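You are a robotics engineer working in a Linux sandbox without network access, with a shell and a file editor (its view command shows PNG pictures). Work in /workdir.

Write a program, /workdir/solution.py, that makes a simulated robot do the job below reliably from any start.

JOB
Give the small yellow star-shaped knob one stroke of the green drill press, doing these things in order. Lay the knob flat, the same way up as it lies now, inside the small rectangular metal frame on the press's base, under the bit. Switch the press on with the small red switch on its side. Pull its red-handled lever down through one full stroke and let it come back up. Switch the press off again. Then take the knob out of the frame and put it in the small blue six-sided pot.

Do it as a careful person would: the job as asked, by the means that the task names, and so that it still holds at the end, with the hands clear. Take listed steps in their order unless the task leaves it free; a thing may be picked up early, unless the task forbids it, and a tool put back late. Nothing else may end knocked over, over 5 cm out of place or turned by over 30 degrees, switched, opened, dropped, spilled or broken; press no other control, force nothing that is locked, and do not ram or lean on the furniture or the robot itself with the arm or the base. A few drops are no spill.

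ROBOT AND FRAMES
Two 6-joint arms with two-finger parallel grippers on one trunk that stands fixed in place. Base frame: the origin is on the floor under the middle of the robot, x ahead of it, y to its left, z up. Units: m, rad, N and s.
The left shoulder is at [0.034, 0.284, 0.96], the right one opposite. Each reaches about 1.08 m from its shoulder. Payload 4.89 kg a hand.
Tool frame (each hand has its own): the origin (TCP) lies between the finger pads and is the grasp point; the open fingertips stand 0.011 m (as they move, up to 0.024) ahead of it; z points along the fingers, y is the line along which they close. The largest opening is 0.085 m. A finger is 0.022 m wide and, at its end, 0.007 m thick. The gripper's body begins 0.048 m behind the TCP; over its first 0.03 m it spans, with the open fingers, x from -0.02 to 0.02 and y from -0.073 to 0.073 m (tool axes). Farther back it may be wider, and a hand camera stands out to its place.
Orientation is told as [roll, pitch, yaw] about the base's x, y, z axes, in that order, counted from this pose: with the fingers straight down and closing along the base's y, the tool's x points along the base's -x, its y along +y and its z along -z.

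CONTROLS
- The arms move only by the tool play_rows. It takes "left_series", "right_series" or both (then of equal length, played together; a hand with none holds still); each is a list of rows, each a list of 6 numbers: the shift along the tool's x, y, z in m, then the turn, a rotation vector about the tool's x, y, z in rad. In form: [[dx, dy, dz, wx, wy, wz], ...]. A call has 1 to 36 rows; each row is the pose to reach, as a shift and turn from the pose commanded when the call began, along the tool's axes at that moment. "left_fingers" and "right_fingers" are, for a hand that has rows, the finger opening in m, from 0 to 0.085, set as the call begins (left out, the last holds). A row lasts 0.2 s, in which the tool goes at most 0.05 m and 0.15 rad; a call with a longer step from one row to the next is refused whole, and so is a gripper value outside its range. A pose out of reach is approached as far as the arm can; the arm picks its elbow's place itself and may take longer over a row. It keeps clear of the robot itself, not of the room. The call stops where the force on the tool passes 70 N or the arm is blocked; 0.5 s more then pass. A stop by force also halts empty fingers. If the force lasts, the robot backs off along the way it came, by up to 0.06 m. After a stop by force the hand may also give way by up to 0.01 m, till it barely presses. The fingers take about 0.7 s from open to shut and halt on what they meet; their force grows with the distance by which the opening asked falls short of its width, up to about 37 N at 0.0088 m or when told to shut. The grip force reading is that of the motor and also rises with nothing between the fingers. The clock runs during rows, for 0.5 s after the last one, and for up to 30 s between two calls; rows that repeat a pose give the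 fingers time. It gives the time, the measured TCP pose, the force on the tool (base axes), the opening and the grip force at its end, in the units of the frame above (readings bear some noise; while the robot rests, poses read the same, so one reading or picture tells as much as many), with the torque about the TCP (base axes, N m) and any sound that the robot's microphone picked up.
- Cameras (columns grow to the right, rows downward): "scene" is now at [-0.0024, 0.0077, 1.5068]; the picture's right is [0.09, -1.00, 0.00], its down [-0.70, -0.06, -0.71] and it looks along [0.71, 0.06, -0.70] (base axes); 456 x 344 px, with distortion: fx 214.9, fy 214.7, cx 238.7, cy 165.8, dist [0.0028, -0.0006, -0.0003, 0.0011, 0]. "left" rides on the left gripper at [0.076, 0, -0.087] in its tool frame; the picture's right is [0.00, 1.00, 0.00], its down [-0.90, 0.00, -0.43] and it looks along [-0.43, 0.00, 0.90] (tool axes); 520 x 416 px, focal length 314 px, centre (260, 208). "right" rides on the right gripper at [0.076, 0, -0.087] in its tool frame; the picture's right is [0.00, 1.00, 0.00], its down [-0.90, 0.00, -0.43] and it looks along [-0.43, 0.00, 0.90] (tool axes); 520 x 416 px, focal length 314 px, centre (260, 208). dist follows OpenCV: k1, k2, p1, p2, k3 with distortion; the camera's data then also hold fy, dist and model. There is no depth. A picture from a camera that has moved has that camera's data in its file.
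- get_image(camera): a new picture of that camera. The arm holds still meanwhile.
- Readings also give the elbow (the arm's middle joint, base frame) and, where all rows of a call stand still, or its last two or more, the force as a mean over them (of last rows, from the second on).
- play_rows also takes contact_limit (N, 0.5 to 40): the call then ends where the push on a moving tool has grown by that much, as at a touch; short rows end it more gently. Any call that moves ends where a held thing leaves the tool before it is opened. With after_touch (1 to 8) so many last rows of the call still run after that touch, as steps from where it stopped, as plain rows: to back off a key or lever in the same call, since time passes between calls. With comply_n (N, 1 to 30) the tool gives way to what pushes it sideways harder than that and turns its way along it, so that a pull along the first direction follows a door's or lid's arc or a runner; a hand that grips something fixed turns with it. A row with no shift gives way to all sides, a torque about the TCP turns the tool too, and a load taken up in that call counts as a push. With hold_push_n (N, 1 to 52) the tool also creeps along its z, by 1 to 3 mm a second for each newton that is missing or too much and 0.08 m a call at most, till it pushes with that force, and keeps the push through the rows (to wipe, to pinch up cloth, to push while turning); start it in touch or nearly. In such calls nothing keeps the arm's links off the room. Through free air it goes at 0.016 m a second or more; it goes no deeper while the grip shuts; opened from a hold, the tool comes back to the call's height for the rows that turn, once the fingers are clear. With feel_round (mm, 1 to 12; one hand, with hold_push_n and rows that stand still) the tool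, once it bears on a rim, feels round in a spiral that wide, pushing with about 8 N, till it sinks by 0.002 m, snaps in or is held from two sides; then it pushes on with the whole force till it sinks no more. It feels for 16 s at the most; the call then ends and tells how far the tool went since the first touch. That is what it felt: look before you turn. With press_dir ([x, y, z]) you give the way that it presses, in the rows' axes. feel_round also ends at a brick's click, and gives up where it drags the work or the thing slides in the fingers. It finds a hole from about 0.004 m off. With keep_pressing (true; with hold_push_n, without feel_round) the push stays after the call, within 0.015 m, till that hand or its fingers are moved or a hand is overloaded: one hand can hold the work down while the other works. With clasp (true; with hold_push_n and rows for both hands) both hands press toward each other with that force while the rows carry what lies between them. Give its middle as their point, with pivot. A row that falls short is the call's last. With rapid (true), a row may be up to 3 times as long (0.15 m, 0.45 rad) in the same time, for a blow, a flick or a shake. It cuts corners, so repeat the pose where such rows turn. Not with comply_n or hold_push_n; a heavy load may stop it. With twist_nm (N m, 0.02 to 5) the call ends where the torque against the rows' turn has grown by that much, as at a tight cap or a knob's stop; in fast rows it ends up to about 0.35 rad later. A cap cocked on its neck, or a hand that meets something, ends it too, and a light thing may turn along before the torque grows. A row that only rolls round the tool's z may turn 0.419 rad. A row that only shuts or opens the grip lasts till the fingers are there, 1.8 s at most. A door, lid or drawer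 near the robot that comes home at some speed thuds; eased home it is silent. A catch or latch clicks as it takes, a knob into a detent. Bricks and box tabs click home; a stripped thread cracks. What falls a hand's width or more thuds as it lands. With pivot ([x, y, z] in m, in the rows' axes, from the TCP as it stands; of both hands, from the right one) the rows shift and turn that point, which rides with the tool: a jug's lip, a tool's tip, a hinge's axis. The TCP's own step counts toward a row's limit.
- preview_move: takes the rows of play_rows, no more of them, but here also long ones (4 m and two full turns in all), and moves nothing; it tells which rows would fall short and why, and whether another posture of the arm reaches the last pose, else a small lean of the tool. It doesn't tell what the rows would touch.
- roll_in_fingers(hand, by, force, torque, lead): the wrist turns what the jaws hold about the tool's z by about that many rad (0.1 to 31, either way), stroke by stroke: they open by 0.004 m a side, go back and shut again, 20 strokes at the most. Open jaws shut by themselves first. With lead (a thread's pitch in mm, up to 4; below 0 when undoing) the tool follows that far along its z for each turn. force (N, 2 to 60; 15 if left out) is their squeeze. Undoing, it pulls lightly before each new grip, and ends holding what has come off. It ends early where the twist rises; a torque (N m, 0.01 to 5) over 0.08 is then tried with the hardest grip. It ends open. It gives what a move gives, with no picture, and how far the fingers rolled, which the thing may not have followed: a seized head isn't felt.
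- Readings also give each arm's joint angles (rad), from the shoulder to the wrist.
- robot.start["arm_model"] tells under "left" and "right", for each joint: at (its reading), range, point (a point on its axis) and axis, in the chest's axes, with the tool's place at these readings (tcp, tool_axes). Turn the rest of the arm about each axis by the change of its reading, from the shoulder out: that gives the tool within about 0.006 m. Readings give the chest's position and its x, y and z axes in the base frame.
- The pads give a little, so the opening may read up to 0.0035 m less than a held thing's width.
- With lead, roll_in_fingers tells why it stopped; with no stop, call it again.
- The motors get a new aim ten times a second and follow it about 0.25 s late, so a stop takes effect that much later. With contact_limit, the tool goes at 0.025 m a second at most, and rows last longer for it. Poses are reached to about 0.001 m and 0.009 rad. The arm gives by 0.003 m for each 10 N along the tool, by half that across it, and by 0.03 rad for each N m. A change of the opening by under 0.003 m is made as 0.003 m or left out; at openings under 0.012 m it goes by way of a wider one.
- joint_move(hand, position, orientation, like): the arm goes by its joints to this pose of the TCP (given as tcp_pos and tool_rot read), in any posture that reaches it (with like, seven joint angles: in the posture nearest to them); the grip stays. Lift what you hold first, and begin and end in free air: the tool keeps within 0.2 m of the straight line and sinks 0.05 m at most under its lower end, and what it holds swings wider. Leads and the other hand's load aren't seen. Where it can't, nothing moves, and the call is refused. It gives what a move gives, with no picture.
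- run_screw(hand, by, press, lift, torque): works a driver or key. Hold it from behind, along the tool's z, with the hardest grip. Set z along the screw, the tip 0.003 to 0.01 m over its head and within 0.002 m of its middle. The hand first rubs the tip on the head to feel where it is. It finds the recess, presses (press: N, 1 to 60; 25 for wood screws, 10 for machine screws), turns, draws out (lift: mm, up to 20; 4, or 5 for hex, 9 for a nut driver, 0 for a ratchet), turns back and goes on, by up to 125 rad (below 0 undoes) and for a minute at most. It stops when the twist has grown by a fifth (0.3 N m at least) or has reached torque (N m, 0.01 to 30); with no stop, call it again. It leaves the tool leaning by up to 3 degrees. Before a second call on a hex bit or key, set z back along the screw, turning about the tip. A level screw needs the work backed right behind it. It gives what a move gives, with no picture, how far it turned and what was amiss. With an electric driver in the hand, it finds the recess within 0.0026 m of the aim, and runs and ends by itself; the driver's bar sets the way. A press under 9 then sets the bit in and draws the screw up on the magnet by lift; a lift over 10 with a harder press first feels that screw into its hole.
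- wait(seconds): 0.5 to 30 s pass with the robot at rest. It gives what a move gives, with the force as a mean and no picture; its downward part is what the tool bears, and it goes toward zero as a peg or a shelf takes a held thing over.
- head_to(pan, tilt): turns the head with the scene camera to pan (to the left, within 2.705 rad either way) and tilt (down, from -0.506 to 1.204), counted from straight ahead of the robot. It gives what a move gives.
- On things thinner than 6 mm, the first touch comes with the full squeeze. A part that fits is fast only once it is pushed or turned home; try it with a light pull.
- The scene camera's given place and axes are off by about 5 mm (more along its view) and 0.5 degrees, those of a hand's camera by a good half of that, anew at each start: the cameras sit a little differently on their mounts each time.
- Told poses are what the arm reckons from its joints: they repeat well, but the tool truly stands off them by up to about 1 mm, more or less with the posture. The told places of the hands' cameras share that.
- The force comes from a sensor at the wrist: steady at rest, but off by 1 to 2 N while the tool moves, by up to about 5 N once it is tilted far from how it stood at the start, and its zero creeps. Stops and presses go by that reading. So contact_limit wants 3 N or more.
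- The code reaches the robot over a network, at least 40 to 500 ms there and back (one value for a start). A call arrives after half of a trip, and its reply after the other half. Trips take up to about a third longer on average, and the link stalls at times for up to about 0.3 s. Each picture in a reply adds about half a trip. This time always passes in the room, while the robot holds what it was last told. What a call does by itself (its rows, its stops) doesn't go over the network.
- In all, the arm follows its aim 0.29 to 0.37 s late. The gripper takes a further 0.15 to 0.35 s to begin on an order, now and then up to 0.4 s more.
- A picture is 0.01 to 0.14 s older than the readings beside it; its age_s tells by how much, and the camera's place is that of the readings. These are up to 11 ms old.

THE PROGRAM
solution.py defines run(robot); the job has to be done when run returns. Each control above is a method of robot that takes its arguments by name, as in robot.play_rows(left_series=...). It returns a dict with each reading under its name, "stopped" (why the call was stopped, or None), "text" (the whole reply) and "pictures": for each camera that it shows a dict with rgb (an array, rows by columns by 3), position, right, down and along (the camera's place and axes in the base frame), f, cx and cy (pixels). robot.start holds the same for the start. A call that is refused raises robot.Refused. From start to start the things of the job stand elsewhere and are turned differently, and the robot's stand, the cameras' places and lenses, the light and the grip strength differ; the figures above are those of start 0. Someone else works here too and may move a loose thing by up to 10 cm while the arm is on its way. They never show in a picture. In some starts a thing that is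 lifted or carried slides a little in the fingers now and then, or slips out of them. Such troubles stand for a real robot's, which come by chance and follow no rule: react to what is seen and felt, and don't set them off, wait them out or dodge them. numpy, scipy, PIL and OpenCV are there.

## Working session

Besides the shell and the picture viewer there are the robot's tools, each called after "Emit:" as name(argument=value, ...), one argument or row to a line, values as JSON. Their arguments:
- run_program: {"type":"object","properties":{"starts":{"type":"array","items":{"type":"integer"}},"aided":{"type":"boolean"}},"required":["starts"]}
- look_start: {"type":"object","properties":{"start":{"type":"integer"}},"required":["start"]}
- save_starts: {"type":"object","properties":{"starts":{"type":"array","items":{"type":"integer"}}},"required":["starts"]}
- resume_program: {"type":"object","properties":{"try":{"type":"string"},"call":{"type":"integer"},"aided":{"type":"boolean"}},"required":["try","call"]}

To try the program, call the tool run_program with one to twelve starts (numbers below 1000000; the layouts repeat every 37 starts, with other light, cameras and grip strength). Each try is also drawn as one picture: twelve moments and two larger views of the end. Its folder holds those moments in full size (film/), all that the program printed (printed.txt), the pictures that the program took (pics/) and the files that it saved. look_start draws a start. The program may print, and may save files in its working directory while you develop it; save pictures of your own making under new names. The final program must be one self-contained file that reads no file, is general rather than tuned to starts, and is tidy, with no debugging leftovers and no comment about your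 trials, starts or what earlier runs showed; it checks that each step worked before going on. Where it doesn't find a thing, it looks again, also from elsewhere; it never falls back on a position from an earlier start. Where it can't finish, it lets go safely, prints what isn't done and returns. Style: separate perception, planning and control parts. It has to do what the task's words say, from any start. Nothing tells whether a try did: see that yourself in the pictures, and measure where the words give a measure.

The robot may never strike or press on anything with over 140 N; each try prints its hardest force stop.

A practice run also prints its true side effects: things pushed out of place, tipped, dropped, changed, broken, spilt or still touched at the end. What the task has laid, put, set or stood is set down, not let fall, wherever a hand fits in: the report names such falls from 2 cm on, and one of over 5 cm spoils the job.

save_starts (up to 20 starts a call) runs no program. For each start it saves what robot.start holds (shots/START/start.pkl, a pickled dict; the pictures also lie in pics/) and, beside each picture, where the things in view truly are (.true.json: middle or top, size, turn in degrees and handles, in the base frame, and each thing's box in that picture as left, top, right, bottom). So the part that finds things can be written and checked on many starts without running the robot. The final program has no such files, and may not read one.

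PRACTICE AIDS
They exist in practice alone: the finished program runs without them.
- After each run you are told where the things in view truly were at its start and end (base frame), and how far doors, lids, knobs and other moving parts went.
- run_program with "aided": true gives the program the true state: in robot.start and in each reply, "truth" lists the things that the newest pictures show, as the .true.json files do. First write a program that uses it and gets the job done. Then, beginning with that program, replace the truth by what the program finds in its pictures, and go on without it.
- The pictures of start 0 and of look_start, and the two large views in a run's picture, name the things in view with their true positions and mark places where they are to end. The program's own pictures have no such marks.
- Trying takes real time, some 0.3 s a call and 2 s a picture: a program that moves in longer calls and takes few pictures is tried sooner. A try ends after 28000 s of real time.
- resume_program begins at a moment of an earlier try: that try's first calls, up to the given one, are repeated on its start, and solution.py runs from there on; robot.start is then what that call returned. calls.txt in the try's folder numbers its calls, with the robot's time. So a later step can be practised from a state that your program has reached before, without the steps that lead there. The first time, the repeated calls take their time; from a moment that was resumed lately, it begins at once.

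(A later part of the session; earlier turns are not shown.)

```bash
cd /workdir; ls; ls src dev runs; wc -l src/*; cat src/a_head.py src/b_shapes.py
```

```text
dev
pics
runs
shots
solution.py
src
start0
dev:
__pycache__
ba0.py
cal35.pkl
common.py
exp2.py
explore1.py
feas.py
lib0.py
m.png
m0.png
m1.png
m2.png
mont.py
shp.py
tab.py
tab2.py
vis.py

runs:
003_start35
004_start35
005_start35

src:
a_head.py
b_shapes.py
d_kin.py
e_plan.py
g_control.py
  144 src/a_head.py
   47 src/b_shapes.py
   73 src/d_kin.py
  215 src/e_plan.py
   73 src/g_control.py
  552 total
"""One stroke of the drill press on the star knob, then the knob into the pot.

The file has five parts: geometry and the shapes of the things, perception,
planning, control, and the job itself. Poses are 4 x 4 matrices in the robot's
base frame unless a name says otherwise. The press's own frame has its origin
on the base plate in the middle of the metal frame, x toward the column, y to
the switch's side and z up.
"""
import itertools

import cv2
import numpy as np
from scipy.optimize import least_squares, minimize
from scipy.spatial.transform import Rotation

# =============================================================================
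# Geometry
# =============================================================================

X, Y, Z = np.eye(3)
FINGERS_DOWN = np.diag([-1.0, 1.0, -1.0])
rad = np.radians


class Unfinished(Exception):
    """A step of the job could not be done."""


def unit(vector):
    vector = np.asarray(vector, float)
    return vector / np.linalg.norm(vector, axis=-1, keepdims=True)


def wrap(angle, period=2 * np.pi):
    return (angle + period / 2) % period - period / 2


def turn(axis, angle):
    """Rotation matrix about an axis; a stack of them for an array of angles."""
    return Rotation.from_rotvec(np.multiply.outer(angle, axis)).as_matrix()


def pose(position=(0, 0, 0), rotation=np.eye(3)):
    matrix = np.eye(4)
    matrix[:3, :3] = rotation
    matrix[:3, 3] = position
    return matrix


def nudge(change):
    """The pose of a shift and a rotation vector, given as six numbers."""
    return pose(change[:3], Rotation.from_rotvec(change[3:]).as_matrix())


def inverse(frame):
    return pose(-frame[:3, :3].T @ frame[:3, 3], frame[:3, :3].T)


def offset(start, end):
    """Shift and rotation vector from one pose to another, in the first one's axes."""
    step = inverse(start) @ end
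    return np.r_[step[:3, 3], Rotation.from_matrix(step[:3, :3]).as_rotvec()]


def to_outer(frame, points):
    return np.asarray(points) @ frame[:3, :3].T + frame[:3, 3]


def to_inner(frame, points):
    return (np.asarray(points) - frame[:3, 3]) @ frame[:3, :3]


def shifted(frame, shift):
    return pose(frame[:3, 3] + shift, frame[:3, :3])


def heading(frame):
    return np.arctan2(frame[1, 0], frame[0, 0])


def interpolate(poses, step, angle_step):
    """Poses along straight lines through the given ones, no farther apart than the steps."""
    path = [poses[0]]
    for start, end in zip(poses[:-1], poses[1:]):
        change = offset(start, end)
        size = max(np.linalg.norm(change[:3]) / step, np.linalg.norm(change[3:]) / angle_step)
        count = max(1, int(np.ceil(size)))
        parts = np.outer(np.arange(1, count + 1) / count, change)
        steps = np.tile(np.eye(4), (count, 1, 1))
        steps[:, :3, 3] = parts[:, :3]
        steps[:, :3, :3] = Rotation.from_rotvec(parts[:, 3:]).as_matrix()
        path.extend(start @ steps)


class Box:
    def __init__(self, low, high):
        self.middle = (np.array(high) + low) / 2
        self.half = (np.array(high) - low) / 2

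    def distance(self, points):
        over = np.abs(points - self.middle) - self.half
        return np.linalg.norm(np.maximum(over, 0), axis=-1) + np.minimum(over.max(-1), 0)

    def corners(self):
        return self.middle + self.half * np.array(list(itertools.product((-1, 1), repeat=3)))


class Cylinder:
    def __init__(self, start, end, radius):
        span = np.array(end, float) - start
        self.middle = start + span / 2
        self.axis = unit(span)
        self.half = np.linalg.norm(span) / 2
        self.radius = radius

    def distance(self, points):
        relative = points - self.middle
        along = relative @ self.axis
        radial = np.sqrt(np.maximum((relative ** 2).sum(-1) - along ** 2, 0)) - self.radius
        return extruded(radial, np.abs(along) - self.half)

    def corners(self):
        side = unit(np.cross(self.axis, Y + 0.1 * X))
        ring = self.radius * turn(self.axis, np.arange(12) * np.pi / 6) @ side
        return np.vstack([self.middle + end * self.half * self.axis + ring for end in (-1, 1)])


class Wall:
    """Everything behind a plane whose normal points into the room."""

    def __init__(self, point, normal):
        self.point = np.array(point)
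        self.normal = unit(normal)

    def distance(self, points):
        return (points - self.point) @ self.normal


def extruded(across, along):
    """Signed distance to a prism, from the distances to its outline and to its ends."""
    outside = np.hypot(np.maximum(across, 0), np.maximum(along, 0))
    return outside + np.minimum(np.maximum(across, along), 0)


# =============================================================================
# Shapes of the things (m)
# =============================================================================

PLATE_THICKNESS = 0.02
FRAME_INSIDE = np.array([0.031, 0.021])
FRAME_WALL = 0.005
LEVER_PIVOT = np.array([0.045, -0.05, 0.175])
LEVER_REST, LEVER_STROKE = rad(30), rad(78)
HANDLE_SPAN, HANDLE_RADIUS = (0.15, 0.21), 0.013
SWITCH_OFF = np.array([0.082, 0.039, 0.175])
SWITCH_HALF = np.array([0.005, 0.007, 0.006])
SWITCH_TRAVEL = 0.014

PRESS_GREEN = {
    "plate": Box((-0.073, -0.072, -PLATE_THICKNESS), (0.128, 0.072, 0.0)),
    "quill guide": Box((-0.018, -0.018, 0.15), (0.026, 0.018, 0.19)),
    "gear case": Box((0.026, -0.032, 0.145), (0.118, 0.032, 0.205)),
    "motor": Cylinder((0.08, 0, 0.205), (0.08, 0, 0.3), 0.035),
    "hood": Box((-0.033, -0.033, 0.296), (0.13, 0.033, 0.345)),
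}
PRESS_METAL = {
    "column": Cylinder((0.093, 0, 0), (0.093, 0, 0.15), 0.016),
    "bit": Cylinder((0, 0, 0.064), (0, 0, 0.088), 0.002),
    "chuck": Cylinder((0, 0, 0.087), (0, 0, 0.113), 0.011),
    "quill": Cylinder((0, 0, 0.113), (0, 0, 0.3), 0.0125),
    "lever hub": Cylinder(LEVER_PIVOT - 0.011 * Y, LEVER_PIVOT + 0.02 * Y, 0.013),
}

STAR_HEIGHT, KNOB_HEIGHT, HUB_RADIUS = 0.012, 0.024, 0.008
POT_HEIGHT, POT_RADIUS, POT_FLOOR = 0.056, 0.036, 0.007


def lever_frame(angle):
    """The lever in the press's frame, pulled by an angle: z along it, x against the pull."""
    return pose(LEVER_PIVOT, turn(Y, -LEVER_REST - angle))


def lever_part(angle, span, radius):
    return Cylinder(*to_outer(lever_frame(angle), np.outer(span, Z)), radius)


def fingertip(gap):
    """How far the fingertips stand ahead of the TCP at an opening."""
    return np.sqrt(0.0575 ** 2 - (gap / 2 - 0.0055) ** 2) - 0.033
```

```bash
cd /workdir; cat src/d_kin.py src/e_plan.py src/g_control.py
```

```text
# =============================================================================
# Planning
# =============================================================================

JOINTS = [0, 1, 3, 4, 5, 6]


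class Kinematics:
    """One arm, elbow up and wrist unflipped. The left arm is the right one's mirror image."""

    def __init__(self, start, side):
        model = start["arm_model"][side]
        points, axes = np.array(model["point"]), np.array(model["axis"])
        self.mirror = np.array([1.0, -1.0 if side == "left" else 1.0, 1.0])
        self.base = (points[0] + start["chest position"]) * self.mirror

        def apart(a, b):
            return np.linalg.norm(np.cross(points[b] - points[a], axes[a]))

        self.upper_arm, self.forearm, self.wrist = apart(1, 3), apart(3, 4), apart(6, 5)
        self.wrist = abs((points[6] - points[5]) @ axes[5])
        self.sideways = abs((points[5] - points[0]) @ axes[1])
        self.tool = abs((np.array(model["tcp"]) - points[5]) @ axes[6])
        limits = np.array(model["range"])[JOINTS]
        self.low, self.high = limits[:, 0] + 0.08, limits[:, 1] - 0.08
        self.low[2], self.low[4], self.high[4] = 0.35, 0.35, np.pi - 0.35

    def mirrored(self, rotations):
        return rotations * self.mirror * self.mirror[:, None]

    def chain(self, joints):
        """Shoulder, elbow, wrist points, the arm plane's normal and tool poses for rows of joints."""
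        q = np.atleast_2d(joints).T
        swing = turn(Z, q[0])
        out, side = swing[:, :, 0], swing[:, :, 1]
        elbow = self.base + self.upper_arm * (np.sin(q[1])[:, None] * out + np.outer(np.cos(q[1]), Z))
        bend = q[1] + q[2]
        wrist1 = elbow + self.forearm * (np.sin(bend)[:, None] * out + np.outer(np.cos(bend), Z))
        pitch = swing @ turn(Y, bend - q[3])
        wrist2 = wrist1 + self.sideways * side
        wrist3 = wrist2 + self.wrist * pitch[:, :, 0]
        rotation = pitch @ turn(X, np.pi / 2 - q[4]) @ turn(Z, -q[5]) @ FINGERS_DOWN
        tools = np.tile(np.eye(4), (len(out), 1, 1))
        tools[:, :3, :3] = self.mirrored(rotation)
        tools[:, :3, 3] = (wrist3 + self.tool * rotation[:, :, 2]) * self.mirror
        shoulder = np.broadcast_to(self.base, elbow.shape)
        return [v * self.mirror for v in (shoulder, elbow, wrist1, wrist2, wrist3, side)] + [tools]

    def tool_poses(self, joints):
        return self.chain(joints)[-1]

    def joints_for(self, poses):
        """Joint angles for a stack of tool poses; NaN where there are none."""
        rotation = self.mirrored(poses[:, :3, :3])
        centre = poses[:, :3, 3] * self.mirror - self.tool * rotation[:, :, 2] - self.base
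        radius = np.maximum(np.hypot(centre[:, 0], centre[:, 1]), self.sideways)
        q1 = np.arctan2(centre[:, 1], centre[:, 0]) - np.arcsin(self.sideways / radius)
        rest = turn(Z, -q1) @ rotation @ FINGERS_DOWN
        pitch = np.arctan2(rest[:, 0, 2], rest[:, 2, 2])
        q5 = np.pi / 2 + np.arcsin(np.clip(rest[:, 1, 2], -1, 1))
        q6 = np.arctan2(-rest[:, 1, 0], rest[:, 1, 1])
        out = np.sqrt(radius ** 2 - self.sideways ** 2) - self.wrist * np.cos(pitch)
        up = centre[:, 2] + self.wrist * np.sin(pitch)
        a, b = self.upper_arm, self.forearm
        q3 = np.arccos(np.clip((out ** 2 + up ** 2 - a ** 2 - b ** 2) / (2 * a * b), -1, 1))
        q2 = np.arctan2(out, up) - np.arctan2(b * np.sin(q3), a + b * np.cos(q3))
        middle = (self.low[3] + self.high[3]) / 2
        joints = np.stack([q1, q2, q3, wrap(q2 + q3 - pitch - middle) + middle, q5, q6], 1)
        usable = (joints > self.low).all(1) & (joints < self.high).all(1) & (radius > 1.5 * self.sideways)
        joints[~usable] = np.nan
        return joints


def hand_spheres(gap):
    """Spheres (x, y, z, radius) that cover the hand, in the tool's frame."""
    tip, half = fingertip(gap), gap / 2
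    finger = [(x, half + 0.0035, tip - back, 0.0045)
              for x in (-0.007, 0, 0.007) for back in (0.004, 0.012, 0.021, 0.032)]
    finger += [(0, half + 0.008, tip - back, 0.007) for back in (0.012, 0.023, 0.034)]
    finger += [(x, half + 0.01, tip - 0.048, 0.008) for x in (-0.012, 0.012)]
    finger += [(x, 0.6 * half + 0.012, tip - 0.062, 0.009) for x in (-0.011, 0.011)]
    finger += [(0, half + 0.022, tip - 0.053, 0.014), (0, half / 2 + 0.041, -0.05, 0.016),
               (0, 0.052 + 0.15 * half, -0.07, 0.017), (0, 0.022, -0.068, 0.022), (0, 0.025, -0.092, 0.021),
               (-0.044, 0.008, -0.097, 0.013), (-0.044, 0.008, -0.115, 0.013)]
    body = [(0, 0, -0.068, 0.022), (0, 0, -0.122, 0.041), (0, 0, -0.15, 0.041),
            (0.054, 0, -0.12, 0.012), (0.081, 0, -0.102, 0.019)]
    return np.array(finger + [(x, -y, z, r) for x, y, z, r in finger] + body)


def spheres_along(start, end, count, radius):
    parts = np.linspace(0, 1, count)[None, :, None]
    centres = start[:, None] * (1 - parts) + end[:, None] * parts
    return np.concatenate([centres, np.full(centres.shape[:2] + (1,), radius)], -1)


class Body:
    """The spheres of one arm for rows of joint angles; the links' ones include a margin."""

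    def __init__(self, kinematics, joints, gap):
        shoulder, elbow, wrist1, wrist2, wrist3, side, tools = kinematics.chain(joints)
        inner, along = 0.138 * side, tools[:, :3, 2]
        self.upper = np.concatenate([
            spheres_along(shoulder + inner, elbow + inner, 7, 0.068),
            spheres_along(shoulder, shoulder - 0.1 * Z, 2, 0.07),
            spheres_along(elbow + 0.02 * side, elbow + 0.15 * side, 3, 0.068)], 1)
        self.lower = np.concatenate([
            spheres_along(0.85 * elbow + 0.15 * wrist1, wrist1, 7, 0.052),
            spheres_along(wrist1 - 0.018 * side, wrist2, 5, 0.05),
            spheres_along(wrist2 + 0.12 * (wrist2 - wrist3), wrist3, 4, 0.05),
            spheres_along(wrist3 - 0.018 * along, wrist3 + 0.075 * along, 4, 0.05)], 1)
        local = hand_spheres(gap)
        centres = np.einsum("nij,kj->nki", tools[:, :3, :3], local[:, :3]) + tools[:, None, :3, 3]
        radii = np.broadcast_to(local[:, 3:], centres.shape[:2] + (1,))
        self.hand = np.concatenate([centres, radii], -1)
        self.hand_hull = np.concatenate([
            spheres_along(tools[:, :3, 3] - 0.015 * along, tools[:, :3, 3] - 0.09 * along, 2, 0.075),
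            self.hand[:, -1:] + (0, 0, 0, 0.01)], 1)
        self.tools = tools

    def coarse(self):
        return np.concatenate([self.upper, self.lower, self.hand_hull], 1)


def sphere_gaps(first, second):
    """Least gap between two sets of spheres, for each row."""
    a, b = first[..., :3], second[..., :3]
    squares = (a ** 2).sum(-1)[:, :, None] + (b ** 2).sum(-1)[:, None] - 2 * a @ b.transpose(0, 2, 1)
    gaps = np.sqrt(np.maximum(squares, 0)) - first[:, :, None, 3] - second[:, None, :, 3]
    return gaps.min((1, 2))


class Workspace:
    """What the arms must keep off: the press, the loose things, the room round them, the robot."""

    ROOMY = 0.05
    TRUNK = [Box((-0.13, -0.57, 0.0), (0.185, 0.57, 0.8)),
             Cylinder((-0.045, 0, 0.8), (-0.045, 0, 1.45), 0.035),
             Box((-0.14, -0.09, 1.42), (0.05, 0.09, 1.64))]
    SURROUNDINGS = {
        "bench": Box((-0.19, -3.0, -0.8), (0.6, 0.25, -PLATE_THICKNESS)),
        "back of the bench": Box((0.23, -3.0, -0.1), (0.6, 0.25, 0.06)),
        "machines to the right": Box((-0.06, -3.0, -0.1), (0.6, -0.30, 0.10)),
        "tall parts to the right": Box((0.02, -3.0, -0.1), (0.6, -0.31, 0.2)),
        "shelves to the left": Box((0.18, 0.32, -0.8), (0.6, 3.0, 0.27)),
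        "wall": Wall((0.47, 0, 0), -X),
        "roof slope": Wall((0.5, 0, 0.4), (-0.615, 0, -0.789)),
    }
    PRESS_HULL = Box((-0.17, -0.07, -PLATE_THICKNESS), (0.13, 0.07, 0.37))

    def __init__(self, press):
        self.press = press
        self.loose = {}

    def put(self, name, place, radius, height):
        foot = to_inner(self.press, place[:3, 3])
        self.loose[name] = Cylinder(foot, foot + height * Z, radius)

    def press_parts(self):
        return dict(PRESS_GREEN, **PRESS_METAL, switch=Box(
            SWITCH_OFF - SWITCH_HALF - SWITCH_TRAVEL * X, SWITCH_OFF + SWITCH_HALF),
            rod=lever_part(0, (0, HANDLE_SPAN[0]), 0.006), handle=lever_part(0, HANDLE_SPAN, HANDLE_RADIUS))

    def gaps(self, spheres, ignore=()):
        """Gap between each sphere and the nearest thing, at most ROOMY."""
        points, radii = to_inner(self.press, spheres[..., :3]), spheres[..., 3]
        nearest = np.full(radii.shape, np.inf)
        for name, shape in {**self.SURROUNDINGS, **self.loose}.items():
            if name not in ignore:
                nearest = np.minimum(nearest, shape.distance(points))
        close = self.PRESS_HULL.distance(points) < radii + self.ROOMY
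        if close.any():
            near_press = points[close]
            parts = [shape.distance(near_press) for name, shape in self.press_parts().items() if name not in ignore]
            nearest[close] = np.minimum(nearest[close], np.min(parts, 0))
        return np.minimum(nearest - radii, self.ROOMY)

    def clearance(self, body, ignore=(), other=None):
        """Least gap round an arm for each of its rows; only the hand may ignore things."""
        gaps = [self.gaps(body.hand, ignore).min(1), self.gaps(np.hstack([body.upper, body.lower])).min(1)]
        outer = np.hstack([body.lower, body.hand_hull])
        gaps += [(shape.distance(outer[..., :3]) - outer[..., 3]).min(1) for shape in self.TRUNK]
        gaps += [(shape.distance(body.upper[..., :3]) - body.upper[..., 3]).min(1) for shape in self.TRUNK[1:]]
        gaps.append(sphere_gaps(np.hstack([body.lower[:, 7:], body.hand_hull]), body.upper[:, :9]))
        gaps.append(sphere_gaps(body.hand_hull, body.lower[:, :7]) + 0.01)
        if other is not None:
            gaps.append(sphere_gaps(body.coarse(), other.coarse()) - 0.02)
        return np.min(gaps, 0)


class Planner:
    """Checks and finds paths for one arm."""

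    MARGIN = 0.02
    WEIGHTS = np.array([0.7, 0.7, 0.5, 0.3, 0.3, 0.12])

    def __init__(self, kinematics, workspace):
        self.kinematics, self.workspace = kinematics, workspace
        self.random = np.random.default_rng(0)

    def effort(self, first, second):
        return np.linalg.norm((first - second) * self.WEIGHTS, axis=-1)

    def check(self, poses, gap, ignore=(), other=None):
        """Least gap and joint angles along straight lines through poses; no angles if out of reach."""
        joints = self.kinematics.joints_for(interpolate(poses, 0.008, 0.06))
        if np.isnan(joints).any() or np.abs(np.diff(joints, axis=0)).max(initial=0) > 0.4:
            return -np.inf, None
        body = Body(self.kinematics, joints, gap)
        return self.workspace.clearance(body, ignore, other).min(), joints

    def line(self, first, second):
        count = int(self.effort(first, second) / 0.012) + 2
        return np.linspace(first, second, count)

    def transit(self, start, goal, gap, other=None):
        """Joint angles along a free way from start to goal, or None."""
        def clearance(joints):
            return self.workspace.clearance(Body(self.kinematics, joints, gap), other=other)

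        ends = np.array([start, goal])
        at_ends = clearance(ends) - 0.002

        def free(joints):
            reached = self.kinematics.joints_for(self.kinematics.tool_poses(joints))
            eased = at_ends + 0.1 * self.effort(joints[:, None], ends)
            enough = clearance(joints) >= np.minimum(self.MARGIN, eased.min(1))
            return enough & (np.abs(reached - joints).max(1) < 0.01)

        def joined(first, second):
            return free(self.line(first, second)).all()

        straight = self.kinematics.joints_for(interpolate(self.kinematics.tool_poses(ends), 0.012, 0.06))
        if np.abs(np.diff(straight, axis=0)).max() < 0.15 and free(straight).all():
            return straight
        corners = [start, goal] if joined(start, goal) else self.search(start, goal, free)
        if corners is None:
            return None
        for _ in range(40 if len(corners) > 2 else 0):
            corners = self.shortened(corners, joined)
        return np.vstack([self.line(a, b) for a, b in zip(corners[:-1], corners[1:])])

    def search(self, start, goal, free):
        """Grow a tree from each end until the two meet."""
        low = np.maximum(np.minimum(start, goal) - 0.7, self.kinematics.low)
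        high = np.minimum(np.maximum(start, goal) + 0.7, self.kinematics.high)

        def grow(tree, target, reach):
            branch = min(tree, key=lambda b: self.effort(b[-1], target))
            way = self.line(branch[-1], target)[:reach]
            good = int(np.argmin(np.r_[free(way), False]))
            if good > 2 or good == len(way):
                tree.append(branch + [way[good - 1]])
                return tree[-1]
            return branch

        trees = [[start]], [[goal]]
        for attempt in range(500):
            tip = grow(trees[attempt % 2], self.random.uniform(low, high), 20)
            met = grow(trees[1 - attempt % 2], tip[-1], None)
            if np.allclose(met[-1], tip[-1]):
                return (met + tip[-2::-1]) if attempt % 2 else (tip + met[-2::-1])
        return None

    def shortened(self, corners, joined):
        """Try to cut across between two random places of a path."""
        if len(corners) < 3:
            return corners
        i, j = np.sort(self.random.choice(len(corners) - 1, 2, replace=False))
        if joined(corners[i], corners[j + 1]):
            return corners[:i + 1] + corners[j + 1:]
        a, b = (corners[k] + self.random.random() * (corners[k + 1] - corners[k]) for k in (i, j))
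        return corners[:i + 1] + [a, b] + corners[j + 1:] if joined(a, b) else corners


def leaning(azimuth, tilt):
    """Tool axes with the fingers pointing down and toward the azimuth, the camera underneath."""
    return turn(Z, azimuth) @ turn(Y, -tilt) @ FINGERS_DOWN


CAMERA_MOUNT = pose((0.076, 0, -0.087), turn(Y, -0.4445) @ turn(Z, np.pi / 2))


def viewing(target, distance, azimuth, slant, roll=0.0):
    """The tool pose whose camera looks at a target along an azimuth, slanted from straight down."""
    rotation = leaning(azimuth, slant) @ turn(Z, np.pi / 2 + roll)
    return pose(target - distance * rotation[:, 2], rotation) @ inverse(CAMERA_MOUNT)


# =============================================================================
# Control
# =============================================================================

ROWS_PER_CALL = 36
BRISK, STEADY, SLOW = (0.045, 0.135), (0.02, 0.08), (0.006, 0.04)


def paced(path, pace):
    """Rows along a path of close poses, with a soft start and end."""
    shifts = np.linalg.norm(np.diff(path[:, :3, 3], axis=0), axis=1)
    turns = Rotation.from_matrix(path[:-1, :3, :3].transpose(0, 2, 1) @ path[1:, :3, :3]).magnitude()
    length = np.r_[0, np.cumsum(np.maximum(shifts / pace[0], turns / pace[1]) + 1e-9)]
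    count = int(np.ceil(length[-1] + 1.0))
    speeds = np.minimum(1.0, 0.5 * np.minimum(np.arange(1, count + 1), np.arange(count, 0, -1)))
    rows = []
    for reached in np.cumsum(speeds) / speeds.sum() * length[-1]:
        index = min(np.searchsorted(length, reached, "right") - 1, len(path) - 2)
        part = (reached - length[index]) / (length[index + 1] - length[index])
        rows.append(path[index] @ nudge(part * offset(path[index], path[index + 1])))
    return rows


class Arm:
    """Moves one arm along given poses and keeps its latest readings."""

    def __init__(self, robot, side):
        self.robot, self.side = robot, side
        self.kinematics = Kinematics(robot.start, side)
        self.read(robot.start)
        self.aim = self.pose

    def read(self, reply):
        def value(name):
            return np.array(reply[f"{self.side}_{name}"], float)

        rotation = Rotation.from_euler("xyz", value("tool_rot")).as_matrix() @ FINGERS_DOWN
        self.pose = pose(value("tcp_pos"), rotation)
        self.joints = value("joint angles")[JOINTS]
        self.force = value("contact_force")
        self.gap = float(value("finger_gap"))
        self.stopped = reply["stopped"]
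        self.reply = reply

    def play(self, rows, fingers=None, **options):
        """Play poses as rows. False if the robot stopped on the way."""
        for first in range(0, len(rows), ROWS_PER_CALL):
            part = rows[first:first + ROWS_PER_CALL]
            order = {f"{self.side}_series": [offset(self.aim, row).tolist() for row in part]}
            if fingers is not None:
                order[f"{self.side}_fingers"] = float(fingers)
            self.read(self.robot.play_rows(**order, **options))
            self.aim = self.pose if self.stopped else part[-1]
            if self.stopped:
                return False
        return True

    def follow(self, path, pace=BRISK, fingers=None, rest=1, **options):
        """Run along a path of close poses without a halt."""
        rows = paced(np.array([self.aim, *path]), pace)
        return self.play(rows + rows[-1:] * rest, fingers, **options)

    def go(self, *goals, pace=STEADY, fingers=None, rest=1, **options):
        """Go to each of the goals in turn, in straight lines."""
        rows = []
        for start, goal in zip([self.aim, *goals], goals):
            rows += paced(np.array([start, goal]), pace)
        return self.play(rows + rows[-1:] * rest, fingers, **options)

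    def stay(self, rows=2, fingers=None):
        return self.play([self.aim] * rows, fingers)
```

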